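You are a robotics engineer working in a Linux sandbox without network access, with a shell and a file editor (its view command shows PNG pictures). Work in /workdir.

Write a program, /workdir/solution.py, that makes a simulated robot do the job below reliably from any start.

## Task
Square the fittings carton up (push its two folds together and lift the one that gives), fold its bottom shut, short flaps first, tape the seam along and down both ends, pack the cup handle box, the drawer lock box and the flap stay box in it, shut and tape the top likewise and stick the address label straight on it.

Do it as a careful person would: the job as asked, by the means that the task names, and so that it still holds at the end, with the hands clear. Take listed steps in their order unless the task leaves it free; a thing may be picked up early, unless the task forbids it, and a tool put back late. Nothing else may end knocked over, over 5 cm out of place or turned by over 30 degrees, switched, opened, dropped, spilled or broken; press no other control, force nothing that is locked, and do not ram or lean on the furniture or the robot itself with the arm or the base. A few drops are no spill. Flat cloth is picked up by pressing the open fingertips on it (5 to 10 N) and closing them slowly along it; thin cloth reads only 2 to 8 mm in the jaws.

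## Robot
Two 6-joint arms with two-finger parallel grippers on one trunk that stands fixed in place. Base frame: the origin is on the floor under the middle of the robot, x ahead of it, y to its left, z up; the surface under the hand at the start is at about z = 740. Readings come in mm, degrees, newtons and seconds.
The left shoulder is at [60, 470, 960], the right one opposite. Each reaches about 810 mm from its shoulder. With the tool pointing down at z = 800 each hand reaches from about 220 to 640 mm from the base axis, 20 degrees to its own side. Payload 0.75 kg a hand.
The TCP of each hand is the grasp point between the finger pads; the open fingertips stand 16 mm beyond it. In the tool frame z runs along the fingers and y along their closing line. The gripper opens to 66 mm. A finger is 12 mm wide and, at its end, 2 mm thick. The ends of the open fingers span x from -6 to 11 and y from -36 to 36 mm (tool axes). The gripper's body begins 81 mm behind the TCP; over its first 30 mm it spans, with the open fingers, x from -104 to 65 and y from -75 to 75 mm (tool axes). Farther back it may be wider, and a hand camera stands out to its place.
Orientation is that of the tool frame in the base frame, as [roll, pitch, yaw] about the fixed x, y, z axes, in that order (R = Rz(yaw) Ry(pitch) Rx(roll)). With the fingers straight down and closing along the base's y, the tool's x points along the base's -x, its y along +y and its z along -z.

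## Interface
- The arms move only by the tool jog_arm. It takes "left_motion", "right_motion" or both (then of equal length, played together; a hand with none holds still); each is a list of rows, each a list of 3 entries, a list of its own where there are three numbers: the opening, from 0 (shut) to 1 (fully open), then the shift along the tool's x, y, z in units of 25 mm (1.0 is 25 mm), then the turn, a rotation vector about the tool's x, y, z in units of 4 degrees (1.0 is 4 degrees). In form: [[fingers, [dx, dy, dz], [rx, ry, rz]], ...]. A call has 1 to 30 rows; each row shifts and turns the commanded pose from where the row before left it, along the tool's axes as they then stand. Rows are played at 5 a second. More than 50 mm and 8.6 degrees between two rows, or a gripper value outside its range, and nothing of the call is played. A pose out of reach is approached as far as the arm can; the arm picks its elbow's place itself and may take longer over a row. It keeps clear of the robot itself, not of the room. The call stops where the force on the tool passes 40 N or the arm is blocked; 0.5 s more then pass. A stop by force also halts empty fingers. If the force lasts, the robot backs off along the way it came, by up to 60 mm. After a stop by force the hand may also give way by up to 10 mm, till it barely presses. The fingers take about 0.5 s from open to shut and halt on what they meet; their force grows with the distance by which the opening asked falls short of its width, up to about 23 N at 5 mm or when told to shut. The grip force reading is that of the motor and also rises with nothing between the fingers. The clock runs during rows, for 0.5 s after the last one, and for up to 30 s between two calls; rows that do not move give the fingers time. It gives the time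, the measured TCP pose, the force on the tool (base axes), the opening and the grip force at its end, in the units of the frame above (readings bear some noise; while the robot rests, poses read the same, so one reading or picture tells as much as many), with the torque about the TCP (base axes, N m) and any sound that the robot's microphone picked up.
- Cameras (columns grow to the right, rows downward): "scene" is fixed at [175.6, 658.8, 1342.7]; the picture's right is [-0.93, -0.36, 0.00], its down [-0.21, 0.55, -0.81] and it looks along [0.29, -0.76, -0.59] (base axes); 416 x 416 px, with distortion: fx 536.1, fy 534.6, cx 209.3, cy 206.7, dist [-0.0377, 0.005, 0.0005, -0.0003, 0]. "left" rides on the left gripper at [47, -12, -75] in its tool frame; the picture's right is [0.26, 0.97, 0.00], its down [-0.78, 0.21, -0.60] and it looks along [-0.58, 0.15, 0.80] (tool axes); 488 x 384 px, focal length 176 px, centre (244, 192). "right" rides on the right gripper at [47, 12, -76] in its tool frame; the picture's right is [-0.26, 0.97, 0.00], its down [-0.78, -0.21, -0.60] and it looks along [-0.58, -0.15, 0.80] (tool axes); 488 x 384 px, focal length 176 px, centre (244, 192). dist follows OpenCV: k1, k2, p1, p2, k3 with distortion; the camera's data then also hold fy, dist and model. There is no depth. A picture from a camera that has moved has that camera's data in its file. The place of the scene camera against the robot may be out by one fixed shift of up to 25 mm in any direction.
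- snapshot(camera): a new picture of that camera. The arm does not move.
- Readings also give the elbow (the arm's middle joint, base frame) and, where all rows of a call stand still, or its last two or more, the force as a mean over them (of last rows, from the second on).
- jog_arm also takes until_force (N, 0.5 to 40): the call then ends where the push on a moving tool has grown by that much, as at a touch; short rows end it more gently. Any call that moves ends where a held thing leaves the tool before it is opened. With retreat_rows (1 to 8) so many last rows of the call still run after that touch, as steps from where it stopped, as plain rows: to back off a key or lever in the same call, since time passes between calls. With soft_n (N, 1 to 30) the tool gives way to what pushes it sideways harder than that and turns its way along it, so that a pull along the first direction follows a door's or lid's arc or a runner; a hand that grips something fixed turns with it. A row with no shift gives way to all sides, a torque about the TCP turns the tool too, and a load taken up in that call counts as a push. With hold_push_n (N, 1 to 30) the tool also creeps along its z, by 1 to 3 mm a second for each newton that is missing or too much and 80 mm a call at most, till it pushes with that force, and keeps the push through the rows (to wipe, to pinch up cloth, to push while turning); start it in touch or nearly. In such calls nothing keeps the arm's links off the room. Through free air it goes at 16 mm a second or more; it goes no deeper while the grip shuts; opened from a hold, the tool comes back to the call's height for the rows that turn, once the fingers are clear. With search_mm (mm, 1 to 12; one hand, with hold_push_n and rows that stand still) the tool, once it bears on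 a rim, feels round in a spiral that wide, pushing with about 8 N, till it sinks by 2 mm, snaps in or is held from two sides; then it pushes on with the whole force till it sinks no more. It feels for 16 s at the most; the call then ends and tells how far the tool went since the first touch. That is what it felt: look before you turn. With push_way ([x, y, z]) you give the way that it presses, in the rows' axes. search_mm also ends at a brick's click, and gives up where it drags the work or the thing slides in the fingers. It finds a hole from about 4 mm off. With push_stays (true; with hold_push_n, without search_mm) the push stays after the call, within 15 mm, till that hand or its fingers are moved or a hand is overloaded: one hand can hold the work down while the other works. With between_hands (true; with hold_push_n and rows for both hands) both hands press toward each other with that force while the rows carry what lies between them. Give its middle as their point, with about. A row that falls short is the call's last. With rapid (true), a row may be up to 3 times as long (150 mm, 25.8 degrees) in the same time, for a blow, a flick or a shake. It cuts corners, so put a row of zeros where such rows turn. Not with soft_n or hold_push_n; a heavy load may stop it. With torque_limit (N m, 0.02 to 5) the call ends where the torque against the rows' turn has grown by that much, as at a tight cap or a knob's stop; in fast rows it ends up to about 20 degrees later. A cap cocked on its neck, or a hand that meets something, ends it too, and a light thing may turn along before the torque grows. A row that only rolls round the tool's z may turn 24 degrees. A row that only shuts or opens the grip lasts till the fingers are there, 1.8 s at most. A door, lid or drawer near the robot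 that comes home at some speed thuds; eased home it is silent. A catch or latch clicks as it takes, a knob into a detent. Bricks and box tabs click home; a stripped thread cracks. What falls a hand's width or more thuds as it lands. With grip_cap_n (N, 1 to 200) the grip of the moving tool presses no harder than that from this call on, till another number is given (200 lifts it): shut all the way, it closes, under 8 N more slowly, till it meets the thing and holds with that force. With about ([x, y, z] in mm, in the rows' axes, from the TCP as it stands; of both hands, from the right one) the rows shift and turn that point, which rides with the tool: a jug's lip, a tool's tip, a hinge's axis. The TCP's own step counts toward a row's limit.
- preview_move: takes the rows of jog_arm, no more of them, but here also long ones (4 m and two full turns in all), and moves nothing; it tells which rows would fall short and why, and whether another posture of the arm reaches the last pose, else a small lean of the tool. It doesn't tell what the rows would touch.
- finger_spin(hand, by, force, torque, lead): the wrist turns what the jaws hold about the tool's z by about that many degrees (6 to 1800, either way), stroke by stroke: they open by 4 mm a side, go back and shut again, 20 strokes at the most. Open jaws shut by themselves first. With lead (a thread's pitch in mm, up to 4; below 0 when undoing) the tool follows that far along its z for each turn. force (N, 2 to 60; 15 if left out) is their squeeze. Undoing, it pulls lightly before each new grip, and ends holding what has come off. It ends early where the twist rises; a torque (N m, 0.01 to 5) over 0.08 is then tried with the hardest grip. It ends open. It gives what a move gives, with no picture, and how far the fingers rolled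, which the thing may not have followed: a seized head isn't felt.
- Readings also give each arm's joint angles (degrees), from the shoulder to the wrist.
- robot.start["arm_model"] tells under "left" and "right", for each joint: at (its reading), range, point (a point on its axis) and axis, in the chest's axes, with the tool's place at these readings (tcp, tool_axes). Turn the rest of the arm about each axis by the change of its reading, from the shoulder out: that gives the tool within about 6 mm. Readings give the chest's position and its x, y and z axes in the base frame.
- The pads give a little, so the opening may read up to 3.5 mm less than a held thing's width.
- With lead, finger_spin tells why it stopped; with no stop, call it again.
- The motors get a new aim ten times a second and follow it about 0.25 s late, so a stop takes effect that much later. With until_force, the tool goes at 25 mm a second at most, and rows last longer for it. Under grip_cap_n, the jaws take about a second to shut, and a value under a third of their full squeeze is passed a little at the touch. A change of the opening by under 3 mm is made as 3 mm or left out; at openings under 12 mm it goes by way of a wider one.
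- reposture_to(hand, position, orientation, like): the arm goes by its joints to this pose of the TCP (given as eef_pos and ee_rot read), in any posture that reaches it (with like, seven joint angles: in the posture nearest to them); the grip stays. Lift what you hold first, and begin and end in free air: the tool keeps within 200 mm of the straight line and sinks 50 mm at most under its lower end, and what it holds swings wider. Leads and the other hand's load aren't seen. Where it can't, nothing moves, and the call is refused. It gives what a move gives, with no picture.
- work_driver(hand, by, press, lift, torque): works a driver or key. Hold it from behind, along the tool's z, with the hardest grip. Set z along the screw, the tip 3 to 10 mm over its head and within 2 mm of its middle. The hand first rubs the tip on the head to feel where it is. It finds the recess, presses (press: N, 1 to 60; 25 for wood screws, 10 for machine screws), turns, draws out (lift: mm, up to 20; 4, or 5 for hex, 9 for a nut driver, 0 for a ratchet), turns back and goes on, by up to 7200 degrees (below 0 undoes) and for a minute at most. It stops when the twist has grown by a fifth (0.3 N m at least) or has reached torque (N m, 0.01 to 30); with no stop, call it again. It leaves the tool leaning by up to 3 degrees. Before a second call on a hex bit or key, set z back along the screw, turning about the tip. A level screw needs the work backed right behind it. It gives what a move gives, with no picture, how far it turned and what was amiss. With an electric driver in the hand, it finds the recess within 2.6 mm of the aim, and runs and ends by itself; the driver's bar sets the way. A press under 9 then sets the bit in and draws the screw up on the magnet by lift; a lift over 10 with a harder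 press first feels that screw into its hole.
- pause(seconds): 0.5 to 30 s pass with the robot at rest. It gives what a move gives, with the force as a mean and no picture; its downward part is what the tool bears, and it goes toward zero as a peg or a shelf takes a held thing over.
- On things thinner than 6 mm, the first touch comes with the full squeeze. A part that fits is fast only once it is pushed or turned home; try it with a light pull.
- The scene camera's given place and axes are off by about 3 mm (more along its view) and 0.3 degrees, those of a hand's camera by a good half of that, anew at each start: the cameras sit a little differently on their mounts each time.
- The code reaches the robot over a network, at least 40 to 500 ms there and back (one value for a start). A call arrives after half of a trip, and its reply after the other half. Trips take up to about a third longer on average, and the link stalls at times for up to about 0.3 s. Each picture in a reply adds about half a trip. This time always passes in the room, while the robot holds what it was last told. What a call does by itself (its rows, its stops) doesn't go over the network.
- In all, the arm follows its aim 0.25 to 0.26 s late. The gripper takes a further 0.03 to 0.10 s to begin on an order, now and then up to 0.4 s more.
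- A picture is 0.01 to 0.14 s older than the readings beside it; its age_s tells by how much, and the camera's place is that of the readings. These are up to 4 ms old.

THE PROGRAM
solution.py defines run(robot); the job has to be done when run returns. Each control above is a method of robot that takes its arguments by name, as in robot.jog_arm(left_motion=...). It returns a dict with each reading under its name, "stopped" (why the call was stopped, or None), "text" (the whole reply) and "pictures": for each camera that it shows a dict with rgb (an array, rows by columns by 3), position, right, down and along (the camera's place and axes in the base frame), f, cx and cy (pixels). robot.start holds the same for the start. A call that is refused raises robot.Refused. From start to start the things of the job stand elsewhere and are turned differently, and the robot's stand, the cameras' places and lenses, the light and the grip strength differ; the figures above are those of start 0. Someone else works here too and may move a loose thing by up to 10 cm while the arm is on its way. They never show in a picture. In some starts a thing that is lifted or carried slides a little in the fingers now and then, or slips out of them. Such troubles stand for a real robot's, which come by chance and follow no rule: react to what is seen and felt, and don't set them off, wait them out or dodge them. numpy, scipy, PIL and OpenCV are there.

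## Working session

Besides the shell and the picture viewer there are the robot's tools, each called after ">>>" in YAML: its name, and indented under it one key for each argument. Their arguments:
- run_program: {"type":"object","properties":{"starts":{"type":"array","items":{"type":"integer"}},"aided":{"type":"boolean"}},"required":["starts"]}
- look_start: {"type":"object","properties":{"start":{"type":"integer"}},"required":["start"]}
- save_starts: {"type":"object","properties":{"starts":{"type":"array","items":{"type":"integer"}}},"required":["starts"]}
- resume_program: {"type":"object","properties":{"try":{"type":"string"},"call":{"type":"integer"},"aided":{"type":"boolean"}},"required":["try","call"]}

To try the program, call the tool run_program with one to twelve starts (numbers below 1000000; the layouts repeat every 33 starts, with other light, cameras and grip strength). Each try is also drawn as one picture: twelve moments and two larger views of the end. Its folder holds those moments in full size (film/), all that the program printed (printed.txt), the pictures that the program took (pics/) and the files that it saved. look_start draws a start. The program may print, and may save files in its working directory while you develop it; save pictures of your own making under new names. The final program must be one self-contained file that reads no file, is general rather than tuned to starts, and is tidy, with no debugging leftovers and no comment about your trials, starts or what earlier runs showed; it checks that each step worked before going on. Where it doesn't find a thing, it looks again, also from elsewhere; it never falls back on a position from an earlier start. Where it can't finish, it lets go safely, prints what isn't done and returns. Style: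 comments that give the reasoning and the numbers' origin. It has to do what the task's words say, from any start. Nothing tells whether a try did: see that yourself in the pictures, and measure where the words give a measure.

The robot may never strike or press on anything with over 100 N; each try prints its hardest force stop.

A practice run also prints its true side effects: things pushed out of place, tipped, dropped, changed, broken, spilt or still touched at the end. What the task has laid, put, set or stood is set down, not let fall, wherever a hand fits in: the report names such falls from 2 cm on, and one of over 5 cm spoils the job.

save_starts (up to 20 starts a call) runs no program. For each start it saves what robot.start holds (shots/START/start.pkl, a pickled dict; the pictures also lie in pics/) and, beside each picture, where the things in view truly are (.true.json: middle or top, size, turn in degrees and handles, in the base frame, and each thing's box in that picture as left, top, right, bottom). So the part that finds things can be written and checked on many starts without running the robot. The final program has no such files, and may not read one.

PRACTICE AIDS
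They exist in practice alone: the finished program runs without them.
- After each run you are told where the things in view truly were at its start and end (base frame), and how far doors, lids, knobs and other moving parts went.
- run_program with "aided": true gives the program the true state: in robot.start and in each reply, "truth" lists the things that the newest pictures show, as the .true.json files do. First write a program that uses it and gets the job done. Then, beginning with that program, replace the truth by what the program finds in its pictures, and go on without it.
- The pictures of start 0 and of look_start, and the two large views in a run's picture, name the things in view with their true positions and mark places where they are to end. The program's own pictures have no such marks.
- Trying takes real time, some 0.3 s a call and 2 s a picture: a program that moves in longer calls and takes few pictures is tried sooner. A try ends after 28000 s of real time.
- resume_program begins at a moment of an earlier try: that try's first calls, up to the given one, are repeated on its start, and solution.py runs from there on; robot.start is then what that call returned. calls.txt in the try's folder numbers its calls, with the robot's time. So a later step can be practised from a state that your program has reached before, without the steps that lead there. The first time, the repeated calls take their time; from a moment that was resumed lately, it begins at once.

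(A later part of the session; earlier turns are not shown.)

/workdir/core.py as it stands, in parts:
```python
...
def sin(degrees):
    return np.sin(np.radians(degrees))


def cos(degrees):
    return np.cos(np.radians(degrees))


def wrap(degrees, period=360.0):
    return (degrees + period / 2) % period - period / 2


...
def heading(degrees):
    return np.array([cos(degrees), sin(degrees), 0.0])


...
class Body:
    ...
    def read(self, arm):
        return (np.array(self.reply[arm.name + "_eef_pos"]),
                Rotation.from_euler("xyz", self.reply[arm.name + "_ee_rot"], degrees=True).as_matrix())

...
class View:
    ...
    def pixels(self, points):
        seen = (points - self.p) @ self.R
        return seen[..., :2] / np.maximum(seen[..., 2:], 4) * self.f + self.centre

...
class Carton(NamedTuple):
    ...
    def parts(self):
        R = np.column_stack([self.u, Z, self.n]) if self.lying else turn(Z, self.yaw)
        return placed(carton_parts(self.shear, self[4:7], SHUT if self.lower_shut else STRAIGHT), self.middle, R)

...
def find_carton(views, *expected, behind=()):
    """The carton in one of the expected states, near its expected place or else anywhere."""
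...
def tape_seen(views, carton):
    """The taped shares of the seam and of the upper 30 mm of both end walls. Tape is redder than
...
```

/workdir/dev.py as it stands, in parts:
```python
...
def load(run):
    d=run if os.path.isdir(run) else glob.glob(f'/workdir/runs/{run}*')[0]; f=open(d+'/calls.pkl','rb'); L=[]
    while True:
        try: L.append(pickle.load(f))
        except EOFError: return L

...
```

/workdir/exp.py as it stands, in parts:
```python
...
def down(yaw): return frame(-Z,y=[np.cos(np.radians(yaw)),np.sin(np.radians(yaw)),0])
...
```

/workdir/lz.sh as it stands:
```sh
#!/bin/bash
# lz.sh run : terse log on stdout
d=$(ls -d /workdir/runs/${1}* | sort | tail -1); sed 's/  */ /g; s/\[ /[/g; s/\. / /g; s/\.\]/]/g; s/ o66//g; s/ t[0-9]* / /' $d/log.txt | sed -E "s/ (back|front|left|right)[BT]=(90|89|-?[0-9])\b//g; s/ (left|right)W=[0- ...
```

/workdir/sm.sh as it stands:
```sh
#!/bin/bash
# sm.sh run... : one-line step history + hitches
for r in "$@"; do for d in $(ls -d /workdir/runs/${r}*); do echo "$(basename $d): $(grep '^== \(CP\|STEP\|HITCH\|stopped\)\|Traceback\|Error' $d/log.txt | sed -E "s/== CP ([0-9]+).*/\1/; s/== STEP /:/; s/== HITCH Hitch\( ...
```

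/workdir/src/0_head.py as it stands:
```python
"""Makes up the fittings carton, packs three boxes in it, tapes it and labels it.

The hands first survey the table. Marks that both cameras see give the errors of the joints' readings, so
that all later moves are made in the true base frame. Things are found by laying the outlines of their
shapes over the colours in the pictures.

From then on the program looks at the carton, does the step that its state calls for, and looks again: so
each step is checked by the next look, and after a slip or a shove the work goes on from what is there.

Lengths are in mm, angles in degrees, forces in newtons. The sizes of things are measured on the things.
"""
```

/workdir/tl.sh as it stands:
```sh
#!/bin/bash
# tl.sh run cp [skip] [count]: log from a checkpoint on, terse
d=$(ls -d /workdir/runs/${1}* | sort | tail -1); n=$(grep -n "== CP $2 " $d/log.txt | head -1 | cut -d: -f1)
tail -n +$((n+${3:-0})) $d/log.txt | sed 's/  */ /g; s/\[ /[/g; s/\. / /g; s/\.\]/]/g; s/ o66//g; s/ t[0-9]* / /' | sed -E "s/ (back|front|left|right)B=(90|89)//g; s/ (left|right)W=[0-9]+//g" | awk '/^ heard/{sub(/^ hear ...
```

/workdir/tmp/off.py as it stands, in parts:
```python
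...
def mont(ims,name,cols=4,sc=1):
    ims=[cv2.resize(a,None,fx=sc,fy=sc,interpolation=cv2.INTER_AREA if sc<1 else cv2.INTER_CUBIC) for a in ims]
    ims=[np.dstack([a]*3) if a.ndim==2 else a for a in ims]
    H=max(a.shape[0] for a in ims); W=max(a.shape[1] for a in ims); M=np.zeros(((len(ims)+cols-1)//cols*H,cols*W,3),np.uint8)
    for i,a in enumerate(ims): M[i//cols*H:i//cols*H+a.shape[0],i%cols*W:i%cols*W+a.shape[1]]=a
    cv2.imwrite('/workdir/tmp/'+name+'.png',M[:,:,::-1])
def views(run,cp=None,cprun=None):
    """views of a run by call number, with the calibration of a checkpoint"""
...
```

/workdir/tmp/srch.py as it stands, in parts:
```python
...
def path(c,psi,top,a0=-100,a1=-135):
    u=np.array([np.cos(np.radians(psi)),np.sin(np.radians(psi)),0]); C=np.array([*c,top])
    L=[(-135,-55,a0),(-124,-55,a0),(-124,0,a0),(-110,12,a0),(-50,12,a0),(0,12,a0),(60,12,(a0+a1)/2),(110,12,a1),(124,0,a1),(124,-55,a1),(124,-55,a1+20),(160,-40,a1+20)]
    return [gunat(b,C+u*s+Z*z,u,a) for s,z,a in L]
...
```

>>> run_program:
  starts: [162]
  aided: false

```text
start 162: the program ran to its end; ended at 1258 s after 623 calls; force stops 0; side effects: none; picture: runs/097_start162/film.png
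truly, at the start (base frame, mm): fittings carton middle [380.0, -155.0, 742.0], turned -90.0 degrees; cup handle box middle [278.0, 141.0, 761.0], turned -115.0 degrees; fittings carton inside top [335.0, -155.0, 818.0], turned -90.0 degrees; drawer lock box middle [369.0, 248.0, 760.0], turned -100.0 degrees; flap stay box middle [473.0, 21.0, 757.0], turned 179.0 degrees; address label middle [505.0, 140.0, 815.0], turned -90.0 degrees; fittings carton back top flap middle [469.0, -305.0, 751.0], turned to 0.0 degrees (shut 90.0, open 0.0); fittings carton back wall middle [380.0, -305.0, 751.0], turned to 178.0 degrees (shut 90.0, open 0.0); label feeder middle [531.0, 140.0, 777.0], turned -90.0 degrees; fittings carton front top flap middle [469.0, -155.0, 742.0], turned to 0.0 degrees (shut 90.0, open 0.0); fittings carton left top flap middle [465.0, -120.0, 748.0], turned to 0.0 degrees (shut 90.0, open 0.0); fittings carton back bottom flap middle [291.0, -305.0, 751.0], turned to 0.0 degrees (shut 90.0, open 0.0); fittings carton left wall middle [380.0, -120.0, 748.0], turned to 2.0 degrees (shut 90.0, open 0.0); fittings carton front bottom flap middle [291.0, -155.0, 742.0], turned to 0.0 degrees (shut 90.0, open 0.0); fittings carton left bottom flap middle [295.0, -120.0, 748.0], turned to 0.0 degrees (shut 90.0, open 0.0); leaflet middle [739.0, -230.0, 873.0], turned -90.0 degrees
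truly, at the end (base frame, mm): fittings carton middle [409.0, -72.0, 792.0], turned -40.0 degrees; address label middle [376.0, -102.0, 846.0], turned -130.0 degrees; red tape gun middle [402.0, -565.0, 769.0], turned 9.0 degrees; fittings carton back top flap middle [337.0, -162.0, 843.0], turned to 90.2 degrees (shut 90.0, open 0.0); fittings carton back wall middle [312.0, -191.0, 792.0], turned to 91.0 degrees (shut 90.0, open 0.0); fittings carton right top flap middle [417.0, -179.0, 837.0], turned to 92.9 degrees (shut 90.0, open 0.0); fittings carton right wall middle [446.0, -203.0, 792.0], turned to 89.0 degrees (shut 90.0, open 0.0); label feeder middle [531.0, 140.0, 777.0], turned -90.0 degrees; fittings carton front top flap middle [384.0, -101.0, 843.0], turned to 90.5 degrees (shut 90.0, open 0.0); fittings carton left top flap middle [304.0, -84.0, 837.0], turned to 93.5 degrees (shut 90.0, open 0.0); fittings carton left wall middle [274.0, -60.0, 792.0], turned to 89.0 degrees (shut 90.0, open 0.0)
truly, parts that move: fittings carton back top flap turns from 90 (shut) to 0 (open) degrees: 0 at the start, -2.4 to 90.5 on the way, 90.2 at the end; fittings carton back wall turns from 90 (shut) to 0 (open) degrees: 178 at the start, 45 to 178 on the way, 91 at the end; fittings carton front top flap turns from 90 (shut) to 0 (open) degrees: 0 at the start, -0.1 to 90.5 on the way, 90.5 at the end; fittings carton left top flap turns from 90 (shut) to 0 (open) degrees: 0 at the start, 0 to 166 on the way, 93.5 at the end; fittings carton back bottom flap turns from 90 (shut) to 0 (open) degrees: 0 at the start, -0.2 to 90.5 on the way, 90 at the end; fittings carton left wall turns from 90 (shut) to 0 (open) degrees: 2 at the start, 2 to 135 on the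 way, 89 at the end; fittings carton front bottom flap turns from 90 (shut) to 0 (open) degrees: 0 at the start, -0.7 to 90.4 on the way, 90 at the end; fittings carton left bottom flap turns from 90 (shut) to 0 (open) degrees: 0 at the start, 0 to 162.3 on the way, 89.7 at the end
roll: row 1 (row 1: the arm would meet the robot's body; short by 8.0 mm and 0.0 degrees)
roll: row 4 (row 4: the arm would meet the robot's body; short by 5.0 mm and 0.0 degrees)
fold short flaps: reposture_to was refused: it found no way there; nothing moved
```

View /workdir/runs/097_start162/film.png

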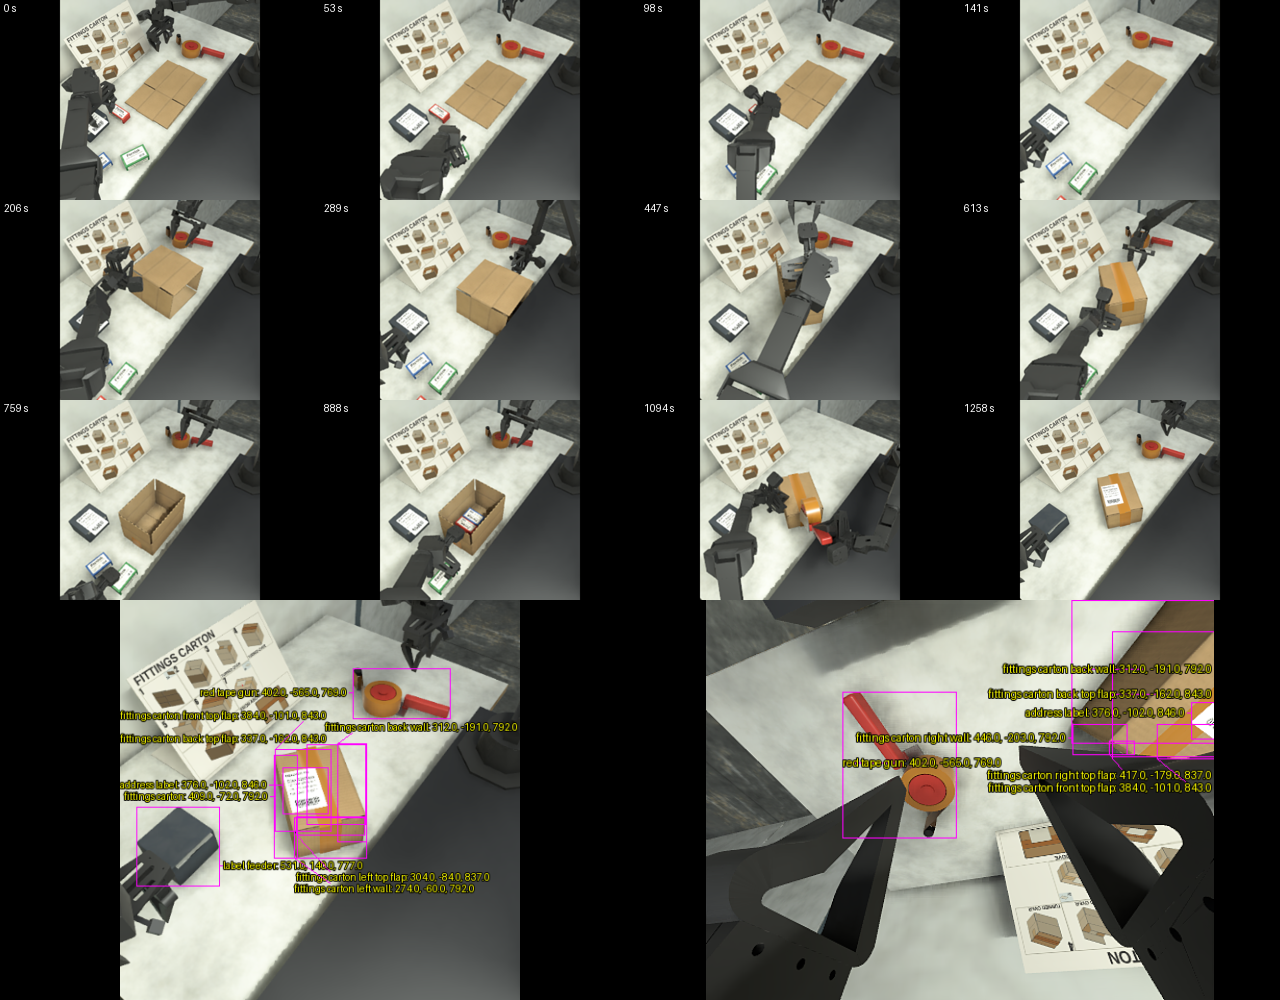

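```bash
cd /workdir; ls runs/097_start162 runs/097_start162/film | head -40
```

```text
runs/097_start162:
calls.txt
film
film.png
pics
printed.txt
solution.py

runs/097_start162/film:
00_0s.png
01_53s.png
02_98s.png
03_141s.png
04_206s.png
05_289s.png
06_447s.png
07_613s.png
08_759s.png
09_888s.png
10_1094s.png
11_1258s.png
```

```bash
cd /workdir && W=150 ./tl.sh 096_start161 363 0 45
```

```text
== CP 363 t680
== STEP pack
#364 r [310 -450 1010] e[3 0 1] F[-1 -1 -2]
#365 r [310 -450 1000] e[3 -1 1] F[0 0 1]
#366 l [368 2 944] e[1 0 2] F[-2 4 -1]
#367 l [368 1 944] e[2 1 3] F[-3 5 -1]
 find_carton [360.2 0.8 88.7 90 0 0 0 0 1 ] agree 0.95 in[363 2 748] -91 backW=91
 find_box [301 356.1 89.3 85 52 40 ] agree 0.85 blue true [302.0, 363.0, 760.0] -90.0 0
#369 l [368 1 980] e[2 -1 2] F[-2 4 -1]
#371 l [310 330 1000] e[-1 1 -4] F[1 -1 1]
#372 l [289 368 931] e[-3 2 -5] F[1 -1 0]
 find_box [302.6 362.3 90.5 85 52 40 ] agree 0.93 blue true [302.0, 363.0, 760.0] -90.0 0
#374 r [361 -233 1054] e[2 -1 1] F[-2 -2 0]
#375 l [303 350 875] e[-3 1 -3] F[-2 2 0]
#376 l [303 350 825] e[-4 2 -3] F[0 0 1]
 find_box [300.8 362.7 89.4 85 52 40 ] agree 0.98 blue true [302.0, 363.0, 760.0] -90.0 0
#378 l [301 351 787] e[0 0 1] F[-1 -1 0]
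#379 l [301 351 787] e[0 0 0] F[1 0 2]
 STOP stopped in row 4 (left hand): the force on the tool passed its limit at 58 N (the readings are from after the 
#380 l [302 350 777] e[0 0 0] F[-1 0 6]
== HITCH Hitch('stopped in row 4 (left hand): the force on the tool passed its limit at 58 N (the readings are from after the stop); the commanded pos
#381 l [302 350 777] e[0 0 0] F[0 0 0]
#382 l [302 350 842] e[2 0 5] F[0 0 -3]
#383 l [302 350 1010] e[-3 3 5] F[0 1 -2]
#384 l [310 330 1000] e[1 1 4] F[-2 1 0]
#385 r [363 -233 1056] e[2 1 5] F[-2 0 -1]
#386 r [363 -268 1106] e[2 0 6] F[1 0 -2]
#387 r [310 -450 1000] e[2 2 4] F[-1 0 0]
== CP 387 t724
== STEP pack
#388 r [310 -450 1010] e[2 2 3] F[0 0 -1]
#389 r [310 -450 1000] e[3 2 4] F[1 -1 1]
#390 l [368 1 944] e[-2 1 3] F[-4 5 -1]
 find_carton [360.9 1.1 89.2 90 0 0 0 0 1 ] agree 0.95 in[363 2 748] -91 backW=91
 find_box [356.4 371.9 88.7 85 52 40 ] agree 0.90 blue true [356.0, 373.0, 760.0] -89.0 0
#392 l [368 1 980] e[-2 2 1] F[-3 6 -3]
#394 l [310 330 1000] e[-1 1 -4] F[1 -1 1]
#395 l [289 368 931] e[-2 2 -3] F[2 -1 0]
 find_box [357.1 373.8 92 85 52 40 ] agree 0.90 blue true [356.0, 373.0, 760.0] -89.0 0
#397 r [361 -232 1054] e[3 0 5] F[-2 0 -1]
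#398 l [357 362 875] e[-3 2 -5] F[-2 0 -1]
#399 l [357 362 825] e[-3 1 -4] F[0 0 1]
 find_box [355.3 373.3 91.1 85 52 40 ] agree 0.98 blue true [356.0, 373.0, 760.0] -89.0 0
#401 l [355 361 787] e[0 2 1] F[0 0 2]
#402 l [355 361 787] e[0 2 1] F[0 0 1]
```

```bash
cd /workdir && ./lz.sh 096_start157 | grep -n "tape_seen\|CP \|heard\|find_carton" | sed -n 12,50p | cut -c1-160; cat tmp/tp2.py
```

```text
142:== CP 156 t290
144: find_carton [353.7 -128.1 139.9 92.6 88 0 0 0 0 ] agree 0.97 in[355 -123 911] -39 backW=93 leftB=93 rightB=92
159:== CP 173 t317
161: find_carton [345.2 -128 140.6 92.9 88 46.1 52.6 0 0 ] agree 0.97 in[351 -128 911] -39 backB=48 backW=90 frontB=47 leftB=92 rightB=92
185: heard rip
188: heard rip, rip
190: heard rip
193: heard rip, rip
197: heard rip, rip, rip
199: heard rip
202: heard rip
205: heard snap, rip
210: heard snap
218:== CP 225 t447
221: find_carton [356.8 -134.4 143.2 92.9 88 90 90 0 0 ] agree 0.97 in[362 -133 911] -36 backW=91 leftB=93 rightB=92
222: tape_seen [1 1 0] agree 0.97 true [415.0, -638.0, 769.0] 17.0 0
245: heard rip
249: heard rip, rip
253: heard rip, rip, rip
256: heard rip
258: heard rip
262: heard snap, rip
267: heard snap
275:== CP 277 t577
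278: find_carton [358.4 -137.7 142.8 92.9 88 90 90 0 0 ] agree 0.98 in[363 -136 911] -37 backW=91 leftB=93 rightB=92
279: tape_seen [1 1 0] agree 0.98 true [414.0, -636.0, 769.0] 18.0 0
302: heard rip
306: heard rip, rip
310: heard rip, rip, rip
312: heard rip
315: heard rip
323: heard snap
331:== CP 329 t708
334: find_carton [371.2 -147.8 144.5 92.9 88 90 90 0 0 ] agree 0.97 in[376 -146 911] -35 backW=91 leftB=92 rightB=93
343:== CP 342 t733
345: find_carton [362.5 -158 108.5 92.9 88 90 90 0 0 ] agree 0.98 in[366 -155 911] -70 backW=91 leftB=92 rightB=92
354:== CP 353 t750
356: find_carton [359.3 -163.8 90.5 92.9 88 90 90 0 0 ] agree 0.98 in[363 -163 911] -88 backW=91 leftB=92 rightB=92
366:== CP 365 t773
import sys; sys.path.insert(0,'/workdir/tmp')
from off import *
# tp2.py run:cp ... : rectified tape pictures from the two looks after a checkpoint
ims=[]
for a in sys.argv[1:]:
    run,cp=a.split(':'); cp=int(cp); job,V=views(run,cp)
    ns=[n for n in sorted(V) if n>cp][:2] if job.guesses else [n for n in sorted(V) if n<=cp][-2:]
    vs=[V[n] for n in ns]; c=find_carton(vs,*job.guesses) if job.guesses else job.carton
    print(a,ns,np.round(c[:3]),np.round(tape_seen(vs,c),2))
    for v in vs:
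        s=np.arange(-200,200,.7); b=np.arange(-60,60,.7)
        along=np.clip(s,-113,113); down=np.abs(s-along)
        g=c.top+along[None,:,None]*c.u-down[None,:,None]*Z+b[:,None,None]*c.n
        im=cv2.remap(v.rgb,v.pixels(g).astype(np.float32),None,cv2.INTER_CUBIC); im[86,::6]=255; im[::6,[124,447]]=255; ims.append(im)
mont(ims,'a',2)
```

```bash
cd /workdir && python3 tmp/tp2.py 096_start157:225 096_start157:277 096_start157:329 096_start157:609 && ./lz.sh 096_start157 | sed -n 178,216p | cut -c1-110
```

```text
096_start157:225 [229, 230] [ 357. -134.  143.] [1. 1. 0.]
096_start157:277 [281, 282] [ 358. -138.  143.] [1. 1. 0.]
096_start157:329 [333, 334] [ 371. -148.  145.] [1. 1. 0.]
096_start157:609 [613, 614] [ 355. -129.  143.] [1. 1. 1.]
 find_grasp [39.6 0 -21.5] [-0 -3.4 0 ] agree 0.96 handle [473 -238 1093] true [479.0, -234.0, 1093.0] 66.0 93
#195 r [490 -219 1058] e[2 -1 4] F[-3 -1 -5] o22
#196 r [490 -219 1058] e[3 -1 4] F[-3 -1 -5] o22
#197 l [283 -77 930] e[1 2 -5] F[-1 2 15] o64
#198 r [477 -208 1058] e[-10 4 -8] F[6 0 -5] o23
#199 r [470 -200 1058] e[-5 -1 -8] F[8 -1 -3] o23
#200 r [468 -198 1058] e[-3 -3 -8] F[8 -2 -4] o23
 heard rip
#201 r [468 -198 1108] e[-4 1 -8] F[6 -3 -7] o23
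#202 r [464 -195 1108] e[-2 -2 -7] F[7 -2 -6] o23
 heard rip, rip
#203 r [449 -183 1128] e[16 -19 -5] F[7 -1 6] o23
 heard rip
#204 r [449 -183 1136] e[-1 -4 -8] F[3 1 4] o22
#205 r [450 -182 1128] e[1 -1 -1] F[4 0 8] o22
 heard rip, rip
#206 r [401 -142 1128] e[1 -2 -1] F[4 1 8] o22
#207 l [363 -75 945] e[0 -1 4] F[-3 4 -1] o0
#208 l [363 -75 924] e[-1 -2 3] F[2 -2 18] o0
 heard rip, rip, rip
#209 r [188 31 1071] e[-7 -2 -14] F[1 -4 -2] o23
 heard rip
#210 r [190 33 1057] e[-2 -2 -4] F[-2 1 6] o23
#211 r [190 33 1054] e[0 -2 -1] F[0 2 7] o23
 heard rip
#212 r [146 69 1034] e[15 -16 -2] F[0 -1 -2] o23
#213 r [162 54 1034] e[2 -9 -8] F[-4 8 -3] o23
 heard snap, rip
#214 r [168 49 1034] e[1 -8 -8] F[-3 7 -5] o24
#215 r [172 46 1034] e[-3 -5 -9] F[-5 9 -4] o24
#216 r [172 46 995] e[-2 -5 -3] F[-6 5 -1] o24
#217 r [239 -7 1043] e[-13 8 5] F[-8 9 4] o24
 heard snap
#218 r [534 -252 1149] e[-1 -5 -3] F[-2 -1 -6] o23
#219 l [362 -13 1010] e[-1 -1 4] F[4 -3 0] o0
 find_grasp [25.7 0 -22.8] [-0 -16.8 0 ] agree 0.90 handle [516 -277 1166] true [526.0, -273.0, 1180.0] 102.0 
#222 r [480 -623 969] e[-2 0 -2] F[-3 1 -4] o22
#223 r [445 -633 751] e[-5 2 -3] F[-4 2 5] o22
#224 r [445 -633 751] e[-5 1 -4] F[-1 1 2]
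```

View /workdir/tmp/a.png

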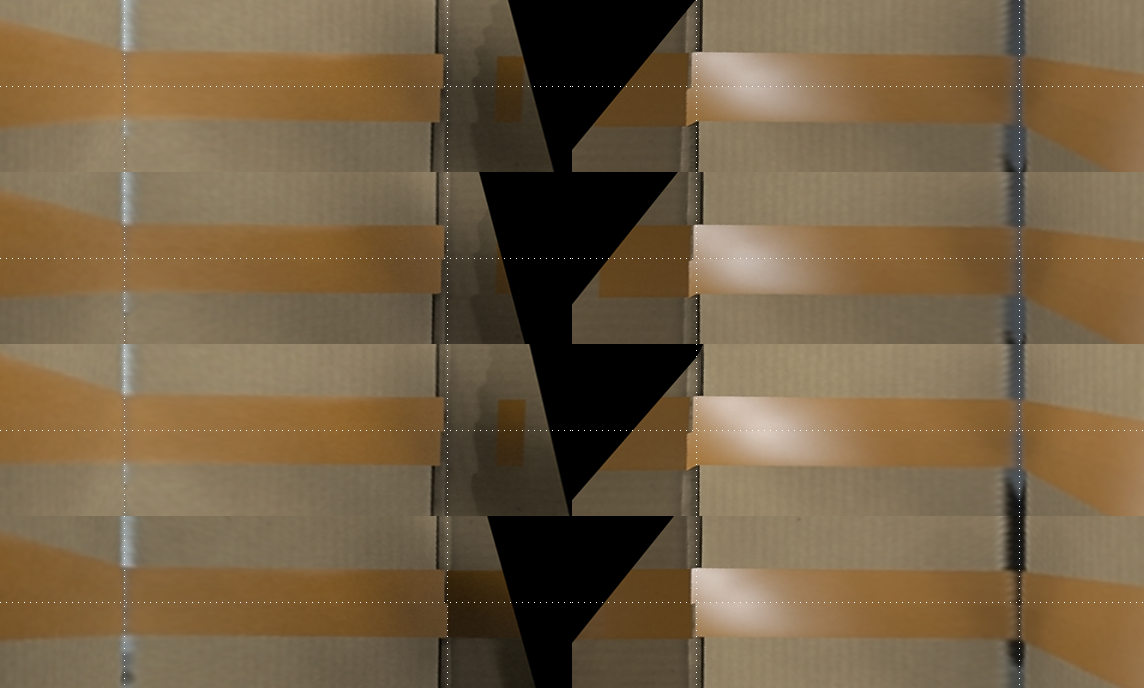

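```bash
cd /workdir && cat tmp/off.py; ls tmp | tr '\n' ' '
```

```text
"""offline helpers"""
import sys; sys.path.insert(0,'/workdir')
import dev, core, numpy as np, cv2, time, pickle, glob, json
from core import *
class Stub:
    def __init__(s,start): s.start=start
def replay(run,upto=10**9):
    """body, list of (n,view,truth)"""
    L=dev.load(run); b=Body(Stub(L[0][3])); out=[]; T={}
    for n,name,k,r in L:
        if n>upto: break
        for t in r.get('truth') or []: T[t['name']]=t
        if 'left_eef_pos' in r: b.reply=r
        for cam,pic in (r.get('pictures') or {}).items():
            if cam!='scene':
                a=b.left if cam=='left' else b.right
                v=View(pic,a,b); v.n=n; v.truth=dict(T); v.fresh={t['name']:t for t in r.get('truth') or []}; out.append(v)
    return b,out
def mont(ims,name,cols=4,sc=1):
    ims=[cv2.resize(a,None,fx=sc,fy=sc,interpolation=cv2.INTER_AREA if sc<1 else cv2.INTER_CUBIC) for a in ims]
    ims=[np.dstack([a]*3) if a.ndim==2 else a for a in ims]
    H=max(a.shape[0] for a in ims); W=max(a.shape[1] for a in ims); M=np.zeros(((len(ims)+cols-1)//cols*H,cols*W,3),np.uint8)
    for i,a in enumerate(ims): M[i//cols*H:i//cols*H+a.shape[0],i%cols*W:i%cols*W+a.shape[1]]=a
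    cv2.imwrite('/workdir/tmp/'+name+'.png',M[:,:,::-1])
def views(run,cp=None,cprun=None):
    """views of a run by call number, with the calibration of a checkpoint"""
    fs=sorted(glob.glob(f'/workdir/runs/{cprun or run}*/cp/{cp or "*"}.pkl')); job=pickle.load(open(fs[0],'rb')); b=job.body; out={}; T={}
    for n,name,k,r in dev.load(run):
        for t in r.get('truth') or []: T[t['name']]=t
        if 'left_eef_pos' in r: b.reply=r
        if name=='snapshot':
            cam=k['camera']
            if cam!='scene':
                v=View(r['pictures'][cam],b.left if cam=='left' else b.right,b); v.truth=dict(T); out[n]=v
    return job,out
def over(v,parts,covers=(),col=(0,255,0),a=None):
    a=v.rgb.copy() if a is None else a; cv2.drawContours(a,cv2.findContours(v.outline(parts,covers),cv2.RETR_LIST,cv2.CHAIN_APPROX_NONE)[0],-1,col,1); return a
def lay(l): return ((np.clip(l,-1,1)+1)*127).astype(np.uint8)
```

```bash
cd /workdir && cat > tmp/rl.py <<'EOF'
import sys; sys.path.insert(0,'/workdir/tmp')
from off import *
# rl.py run cp : true roller position (carton frame) against the calls of a tape step
run,cp=sys.argv[1],int(sys.argv[2]); n1=int(sys.argv[3]) if len(sys.argv)>3 else cp+48
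job=pickle.load(open(glob.glob(f'/workdir/runs/{run}*/cp/{cp}.pkl')[0],'rb')); b=job.body
first=True
for n,name,k,r in dev.load(run):
    if 'left_eef_pos' in r: b.reply=r
    if not cp<n<n1: continue
    T={t['name']:t for t in r.get('truth') or []}
    if 'red tape gun' in T and first: print(T['red tape gun']); first=False
    print(n,name,list(r.get('pictures') or {}),[x for x in T if 'gun' in x or 'inside' in x])
EOF
python3 tmp/rl.py 096_start157 173 | sed -n '1p;18,40p' | cut -c1-500
```

```text
174 jog_arm [] ['fittings carton inside']
190 jog_arm [] ['fittings carton inside', 'red tape gun']
191 jog_arm [] ['fittings carton inside', 'red tape gun']
192 jog_arm [] ['fittings carton inside', 'red tape gun']
193 snapshot ['right'] ['fittings carton inside', 'red tape gun']
194 snapshot ['left'] ['fittings carton inside', 'red tape gun']
195 jog_arm [] ['fittings carton inside', 'red tape gun']
196 jog_arm [] ['fittings carton inside', 'red tape gun']
197 jog_arm [] ['fittings carton inside', 'red tape gun']
198 jog_arm [] ['fittings carton inside', 'red tape gun']
199 jog_arm [] ['fittings carton inside', 'red tape gun']
200 jog_arm [] ['fittings carton inside', 'red tape gun']
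201 jog_arm [] ['fittings carton inside', 'red tape gun']
202 jog_arm [] ['fittings carton inside', 'red tape gun']
203 jog_arm [] ['fittings carton inside', 'red tape gun']
204 jog_arm [] ['fittings carton inside', 'red tape gun']
205 jog_arm [] ['fittings carton inside', 'red tape gun']
206 jog_arm [] ['fittings carton inside', 'red tape gun']
207 jog_arm [] ['fittings carton inside', 'red tape gun']
208 jog_arm [] ['fittings carton inside', 'red tape gun']
209 jog_arm [] ['fittings carton inside', 'red tape gun']
210 jog_arm [] ['fittings carton inside', 'red tape gun']
211 jog_arm [] ['fittings carton inside', 'red tape gun']
212 jog_arm [] ['fittings carton inside', 'red tape gun']
```

```bash
cd /workdir && cat > tmp/rl.py <<'EOF'
import sys; sys.path.insert(0,'/workdir/tmp')
from off import *
run,cp=sys.argv[1],int(sys.argv[2])
for n,name,k,r in dev.load(run):
    T={t['name']:t for t in r.get('truth') or []}
    if n in (194,206,211,213): print(n,T['red tape gun']); 
    if n==213: print(T['fittings carton inside'])
EOF
python3 tmp/rl.py 096_start157 173 | cut -c1-600; grep -n "roller\|ROLLER" tmp/trk.py | head
```

```text
194 {'name': 'red tape gun', 'centre': [495.0, -240.0, 1000.0], 'size': [307.0, 125.0, 58.0], 'yaw': 66.0, 'tilt': 93, 'foot_top_z': [844.0, 1155.0], 'handles': [[479.0, -234.0, 1093.0]]}
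206 {'name': 'red tape gun', 'centre': [407.0, -168.0, 1071.0], 'size': [307.0, 125.0, 58.0], 'yaw': 87.0, 'tilt': 91, 'foot_top_z': [916.0, 1226.0], 'handles': [[393.0, -159.0, 1165.0]]}
211 {'name': 'red tape gun', 'centre': [219.0, -17.0, 1040.0], 'size': [307.0, 125.0, 58.0], 'yaw': -37.0, 'tilt': 89, 'foot_top_z': [914.0, 1165.0], 'handles': [[146.0, 37.0, 1067.0]]}
213 {'name': 'red tape gun', 'centre': [197.0, 1.0, 1000.0], 'size': [307.0, 125.0, 58.0], 'yaw': -36.0, 'tilt': 90, 'foot_top_z': [852.0, 1147.0], 'handles': [[131.0, 49.0, 1048.0]]}
{'name': 'fittings carton inside', 'top': [351.0, -126.0, 911.0], 'size': [208.0, 138.0], 'yaw': -38.0}
```

```bash
cd /workdir && cat > tmp/rl.py <<'EOF'
import sys,re; sys.path.insert(0,'/workdir/tmp')
from off import *
# rl.py run... : true roller place (along, below top) and gun angle, per call, for each tape step; from the station given on
def track(d,frm=-60):
    log=open(d+'/log.txt').read(); L=dev.load(d)
    for m in re.finditer(r'== CP (\d+) [^=]*== STEP tape\n((?:(?!== CP).*\n)*)',log):
        cp=int(m.group(1)); ns=[int(x) for x in re.findall(r'^#(\d+) ',m.group(2),re.M)]
        if not ns or 'rip' not in m.group(2): continue
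        out=[]; C=None; on=False; gf=0
        for n,name,k,r in L:
            T={t['name']:t for t in r.get('truth') or []}
            for key in T:
                if key=='fittings carton inside' or key=='fittings carton' and not C: pass
            if 'fittings carton' in T: C=(np.array(T['fittings carton']['centre']),T['fittings carton']['yaw'],54)
            elif 'fittings carton inside' in T: t=T['fittings carton inside']; C=(np.array(t['top']),t['yaw'],8 if t['top'][2]>800 else 98)
            if not cp<n<=ns[-1] or name!='jog_arm' or 'red tape gun' not in T or 'right_motion' not in k: continue
            g=T['red tape gun']; u=heading(140+wrap(C[1]-140,180)); h=np.array(g['handles'][0]); dd=np.array(g['centre'])-h
            if h[2]<880: continue
            a=np.degrees(np.arctan2(dd[2],dd@u))+11; a=wrap(a+120)-120
            ru=(h-C[0])@u+236*cos(a)-32.5*sin(a); rz=h[2]+236*sin(a)+32.5*cos(a)-C[0][2]-C[2]
            if ru>frm and not on and rz<40: on=True
            if on:
                out.append(f"{ru:.0f},{rz:.0f},{-a:.0f}"+'r'*r.get('heard','').count('rip')+'S'*('snap' in r.get('heard',''))); gf=max(gf,r['right_gripper_force'])
                if ru<-100 and len(out)>3 and rz>30: break
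        print(d.split('/')[-1][:3]+d[-3:],cp,f'g{gf:.0f}',' '.join(out))
for r in sys.argv[2:]:
    for d in sorted(glob.glob(f'/workdir/runs/{r}*')): track(d,float(sys.argv[1]))
EOF
python3 tmp/rl.py 30 096 088 087 | cut -c1-260
```

```text
(no output)
```

```bash
cd /workdir && sed -i 's/m in re.finditer(r.== CP (\\d+) \[^=\]\*== STEP tape/m in re.finditer(r'"'"'== CP (\\d+) .*\\n(?:(?!==).*\\n)*== STEP tape/' tmp/rl.py && grep -n finditer tmp/rl.py && python3 tmp/rl.py 30 096 088 087 | cut -c1-260
```

```text
6:    for m in re.finditer(r'== CP (\d+) .*\n(?:(?!==).*\n)*== STEP tape\n((?:(?!== CP).*\n)*)',log):
096155 246 g29 78,9,145rrrr 79,10,145 126,-18,142r 126,-27,139 126,-32,137r 125,-33,136 127,-73,135r 128,-77,135 144,-51,106S -190,47,89
096155 517 g29 87,9,144rrr 86,8,145 126,-14,143r 125,-23,141 126,-28,139 126,-31,138r 125,-68,138rrS 126,-70,137 140,-50,108S -182,44,88
096157 173 g21 75,10,149rrr 70,10,152r 68,10,152 126,-40,142r 126,-52,139 125,-56,137rS 124,-57,137 126,-92,137 165,-72,107 -154,31,83S
096157 225 g22 81,8,148rrr 75,9,151 73,9,152r 128,-38,143r 125,-47,140 125,-53,138 124,-54,138rS 126,-93,137 125,-93,137 161,-67,106 -174,27,85S -173,-114,76 -363,-155,93
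096157 277 g22 74,9,149rrr 70,9,152r 67,9,153 131,-50,141r 126,-56,138 125,-59,137 126,-61,137 126,-94,137 126,-95,137 166,-74,107 -163,25,86S -149,-118,76 -339,-158,95
096157 556 g22 70,9,149rrr 67,8,151 66,9,152 66,8,152 126,-45,141r 123,-52,139r 123,-56,138rS 123,-57,137 125,-94,137r 125,-95,136 162,-70,106 -169,27,83S -193,-41,78 -376,-79,93
096158 239 g22 74,9,147rrr 68,10,151 69,8,151 127,-39,142r 125,-49,138 127,-56,135r 127,-58,134 129,-87,135S 160,-63,105 -167,33,83
096158 523 g23 78,9,147rrrr 78,9,148 75,10,149 126,-31,143r 126,-45,138 129,-51,135r 128,-52,135 128,-85,135rS 130,-89,135 157,-59,105 -181,35,85S
096159 242 g34 70,8,146rrr 68,9,147 123,-26,142rr 122,-28,142r 123,-34,141 121,-33,141 121,-34,140 122,-72,139r 122,-76,139 144,-58,109 -180,38,88S
096159 559 g33 73,9,147rrrr 75,8,147 123,-26,143rr 122,-31,141r 123,-36,139 121,-38,139 122,-40,138 122,-76,138rrS 145,-57,108 -175,39,85S
096160 226 g34 76,10,147rrr 76,9,149 124,-26,144r 126,-33,142r 124,-35,141 127,-39,139 125,-76,139r 127,-80,138 126,-81,138 149,-59,108 -175,39,87S
096160 505 g34 73,9,147rrr 72,8,148 72,9,149 125,-32,143r 125,-41,141r 125,-46,138r 124,-47,138 124,-84,137rS 153,-63,107r -183,30,90S
096161 208 g33 75,10,149rrr 74,9,152 72,9,152r 125,-36,145r 125,-44,142r 125,-50,140 126,-54,138 126,-54,138 124,-92,138 156,-69,109 -173,32,88S
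096161 496 g33 78,9,147rrrr 77,9,147 125,-24,143r 125,-32,140r 125,-35,139 124,-35,139 124,-72,138rrS 143,-55,109 -179,47,88S
088151 217 g33 74,10,148rrrr 73,10,149 126,-27,143r 126,-32,141r 126,-36,140 126,-38,139 126,-39,139 126,-79,138r 125,-81,138 149,-58,108 -174,40,86S
088151 493 g33 77,9,146rrr 78,9,147 125,-25,142r 126,-30,141 125,-31,140r 124,-33,139 127,-35,138 124,-72,138rrS 125,-75,138 141,-55,109 -173,44,87S
088152 186 g32 83,9,147rrr 83,8,149 82,8,149 81,9,150 125,-28,146r 125,-32,144 125,-34,144 126,-75,142rr 125,-77,142 147,-63,112 -172,27,89S -189,-121,77 -380,-159,92
088152 476 g33 79,7,147rrrr 78,8,149 78,8,149 127,-29,144r 126,-35,143r 126,-36,142 126,-76,141rrS 128,-82,139 127,-84,139 128,-84,138 151,-63,109 -167,38,86S
088153 206 g31 75,10,148rrr 72,10,151r 72,9,151 123,-29,145r 124,-37,142r 124,-44,139r 123,-45,138 125,-46,137 124,-84,137 150,-61,108 -179,36,87S
088153 585 g30 84,8,144rrr 82,8,145 124,-18,142rr 125,-26,140r 124,-30,138 125,-31,137 124,-66,138rrS 139,-50,108rS -180,50,87
088154 187 g30 81,9,149rr 79,8,151 79,7,151 124,-31,145r 125,-40,142r 125,-44,140r 126,-47,139 124,-47,139 126,-86,137 151,-64,108 -182,34,89S
088156 190 g34 78,10,146rrr 80,9,146 126,-21,143r 126,-26,142r 126,-28,140 126,-31,139 127,-71,139r 127,-74,138 127,-76,137 128,-77,137 144,-54,108 -172,44,85S
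088156 435 g34 76,9,147rrrr 76,8,148 76,9,148 126,-31,143r 125,-38,141r 126,-44,138r 125,-44,137 127,-83,137rS 127,-84,137 149,-59,107r -185,34,88S
087145 199 g33 72,10,149rrr 69,11,152 68,10,153 68,9,153 124,-35,145r 125,-42,142r 125,-45,141 125,-46,141 126,-86,139 125,-87,140 153,-68,110 -174,31,88S
```

```bash
cd /workdir && ./sm.sh 096_start158 088_start153 087_start145| cut -c1-500; cat > tmp/tp3.py <<'EOF'
import sys,re; sys.path.insert(0,'/workdir/tmp')
from off import *
# tp3.py run... : both legs and the seam after each tape step, one strip a line (each half from the camera on its side)
ims=[]
for r in sys.argv[1:]:
  for d in sorted(glob.glob(f'/workdir/runs/{r}*')):
    run=d.split('/')[-1]; st=re.findall(r'== CP (\d+) .*\n((?:(?!==).*\n)*)(?:== STEP (\w+))?',open(d+'/log.txt').read())
    for cp,txt,step in st:
        if 'tape_seen' not in txt: continue
        cp=int(cp); job,V=views(run,cp); vs=[V[n] for n in sorted(V) if n>cp][:2]; c=find_carton(vs,*job.guesses); parts=[]
        for side in (-1,1):
            v=max(vs,key=lambda v:(v.p-c.top)@c.u*side); s=np.arange(0,215,1.)+(side<0)*-215; b=np.arange(-40,40,1.)
            along=np.clip(s,-113,113); down=np.abs(s-along); g=c.top+along[None,:,None]*c.u-down[None,:,None]*Z+b[:,None,None]*c.n
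            im=cv2.remap(v.rgb,v.pixels(g).astype(np.float32),None,cv2.INTER_CUBIC).astype(np.float32)
            w=(down>0); im[:,w]*=min(2.2,im[:,~w].mean()/max(np.percentile(im[:,w].mean(2),70),20)); parts.append(np.clip(im,0,255).astype(np.uint8))
        im=np.hstack(parts); im[::6,[102,328]]=255; im[:4,[52,378]]=255; im[:, :2]=255; im[-1]=0
        cv2.putText(im,f'{run[:3]}{run[-3:]} {cp} {np.round(tape_seen(vs,c),1)}',(110,11),0,.4,(255,255,255),1); ims.append(im)
mont(ims,'a',3)
EOF
python3 tmp/tp3.py 096 088 087
```

```text
096_start158: 114:square 125:square 135:square  !!'the carton has been moved'  150:square 174:roll 192:short 210:long 222:long 239:tape 290:roll 303:roll 314:roll 326:roll 341:pack 356:pack 388:pack 394:pack 440:pack 446:pack 478:pack 484:short 494:long 506:long 523:tape 577:label 614:None 
088_start153: 83:square 100:square 114:square 142:roll 159:short 177:long 189:long 206:tape 269:roll 282:roll 293:roll 308:roll 320:pack 335:pack 359:pack 365:pack 394:pack 400:pack  !!'the carton has been moved'  427:pack  !!'the carton has been moved'  455:pack  !!'the carton has been moved'  483:pack  !!'the carton has been moved'  511:pack 541:pack 547:short 556:long 568:long 585:tape 638:label 679:None 
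087_start145: 133:roll 151:short 170:long 182:long 199:tape 253:roll 266:roll 277:roll 289:roll 301:pack 313:pack 344:pack 350:pack 378:pack 384:pack 413:pack == stopped 
```

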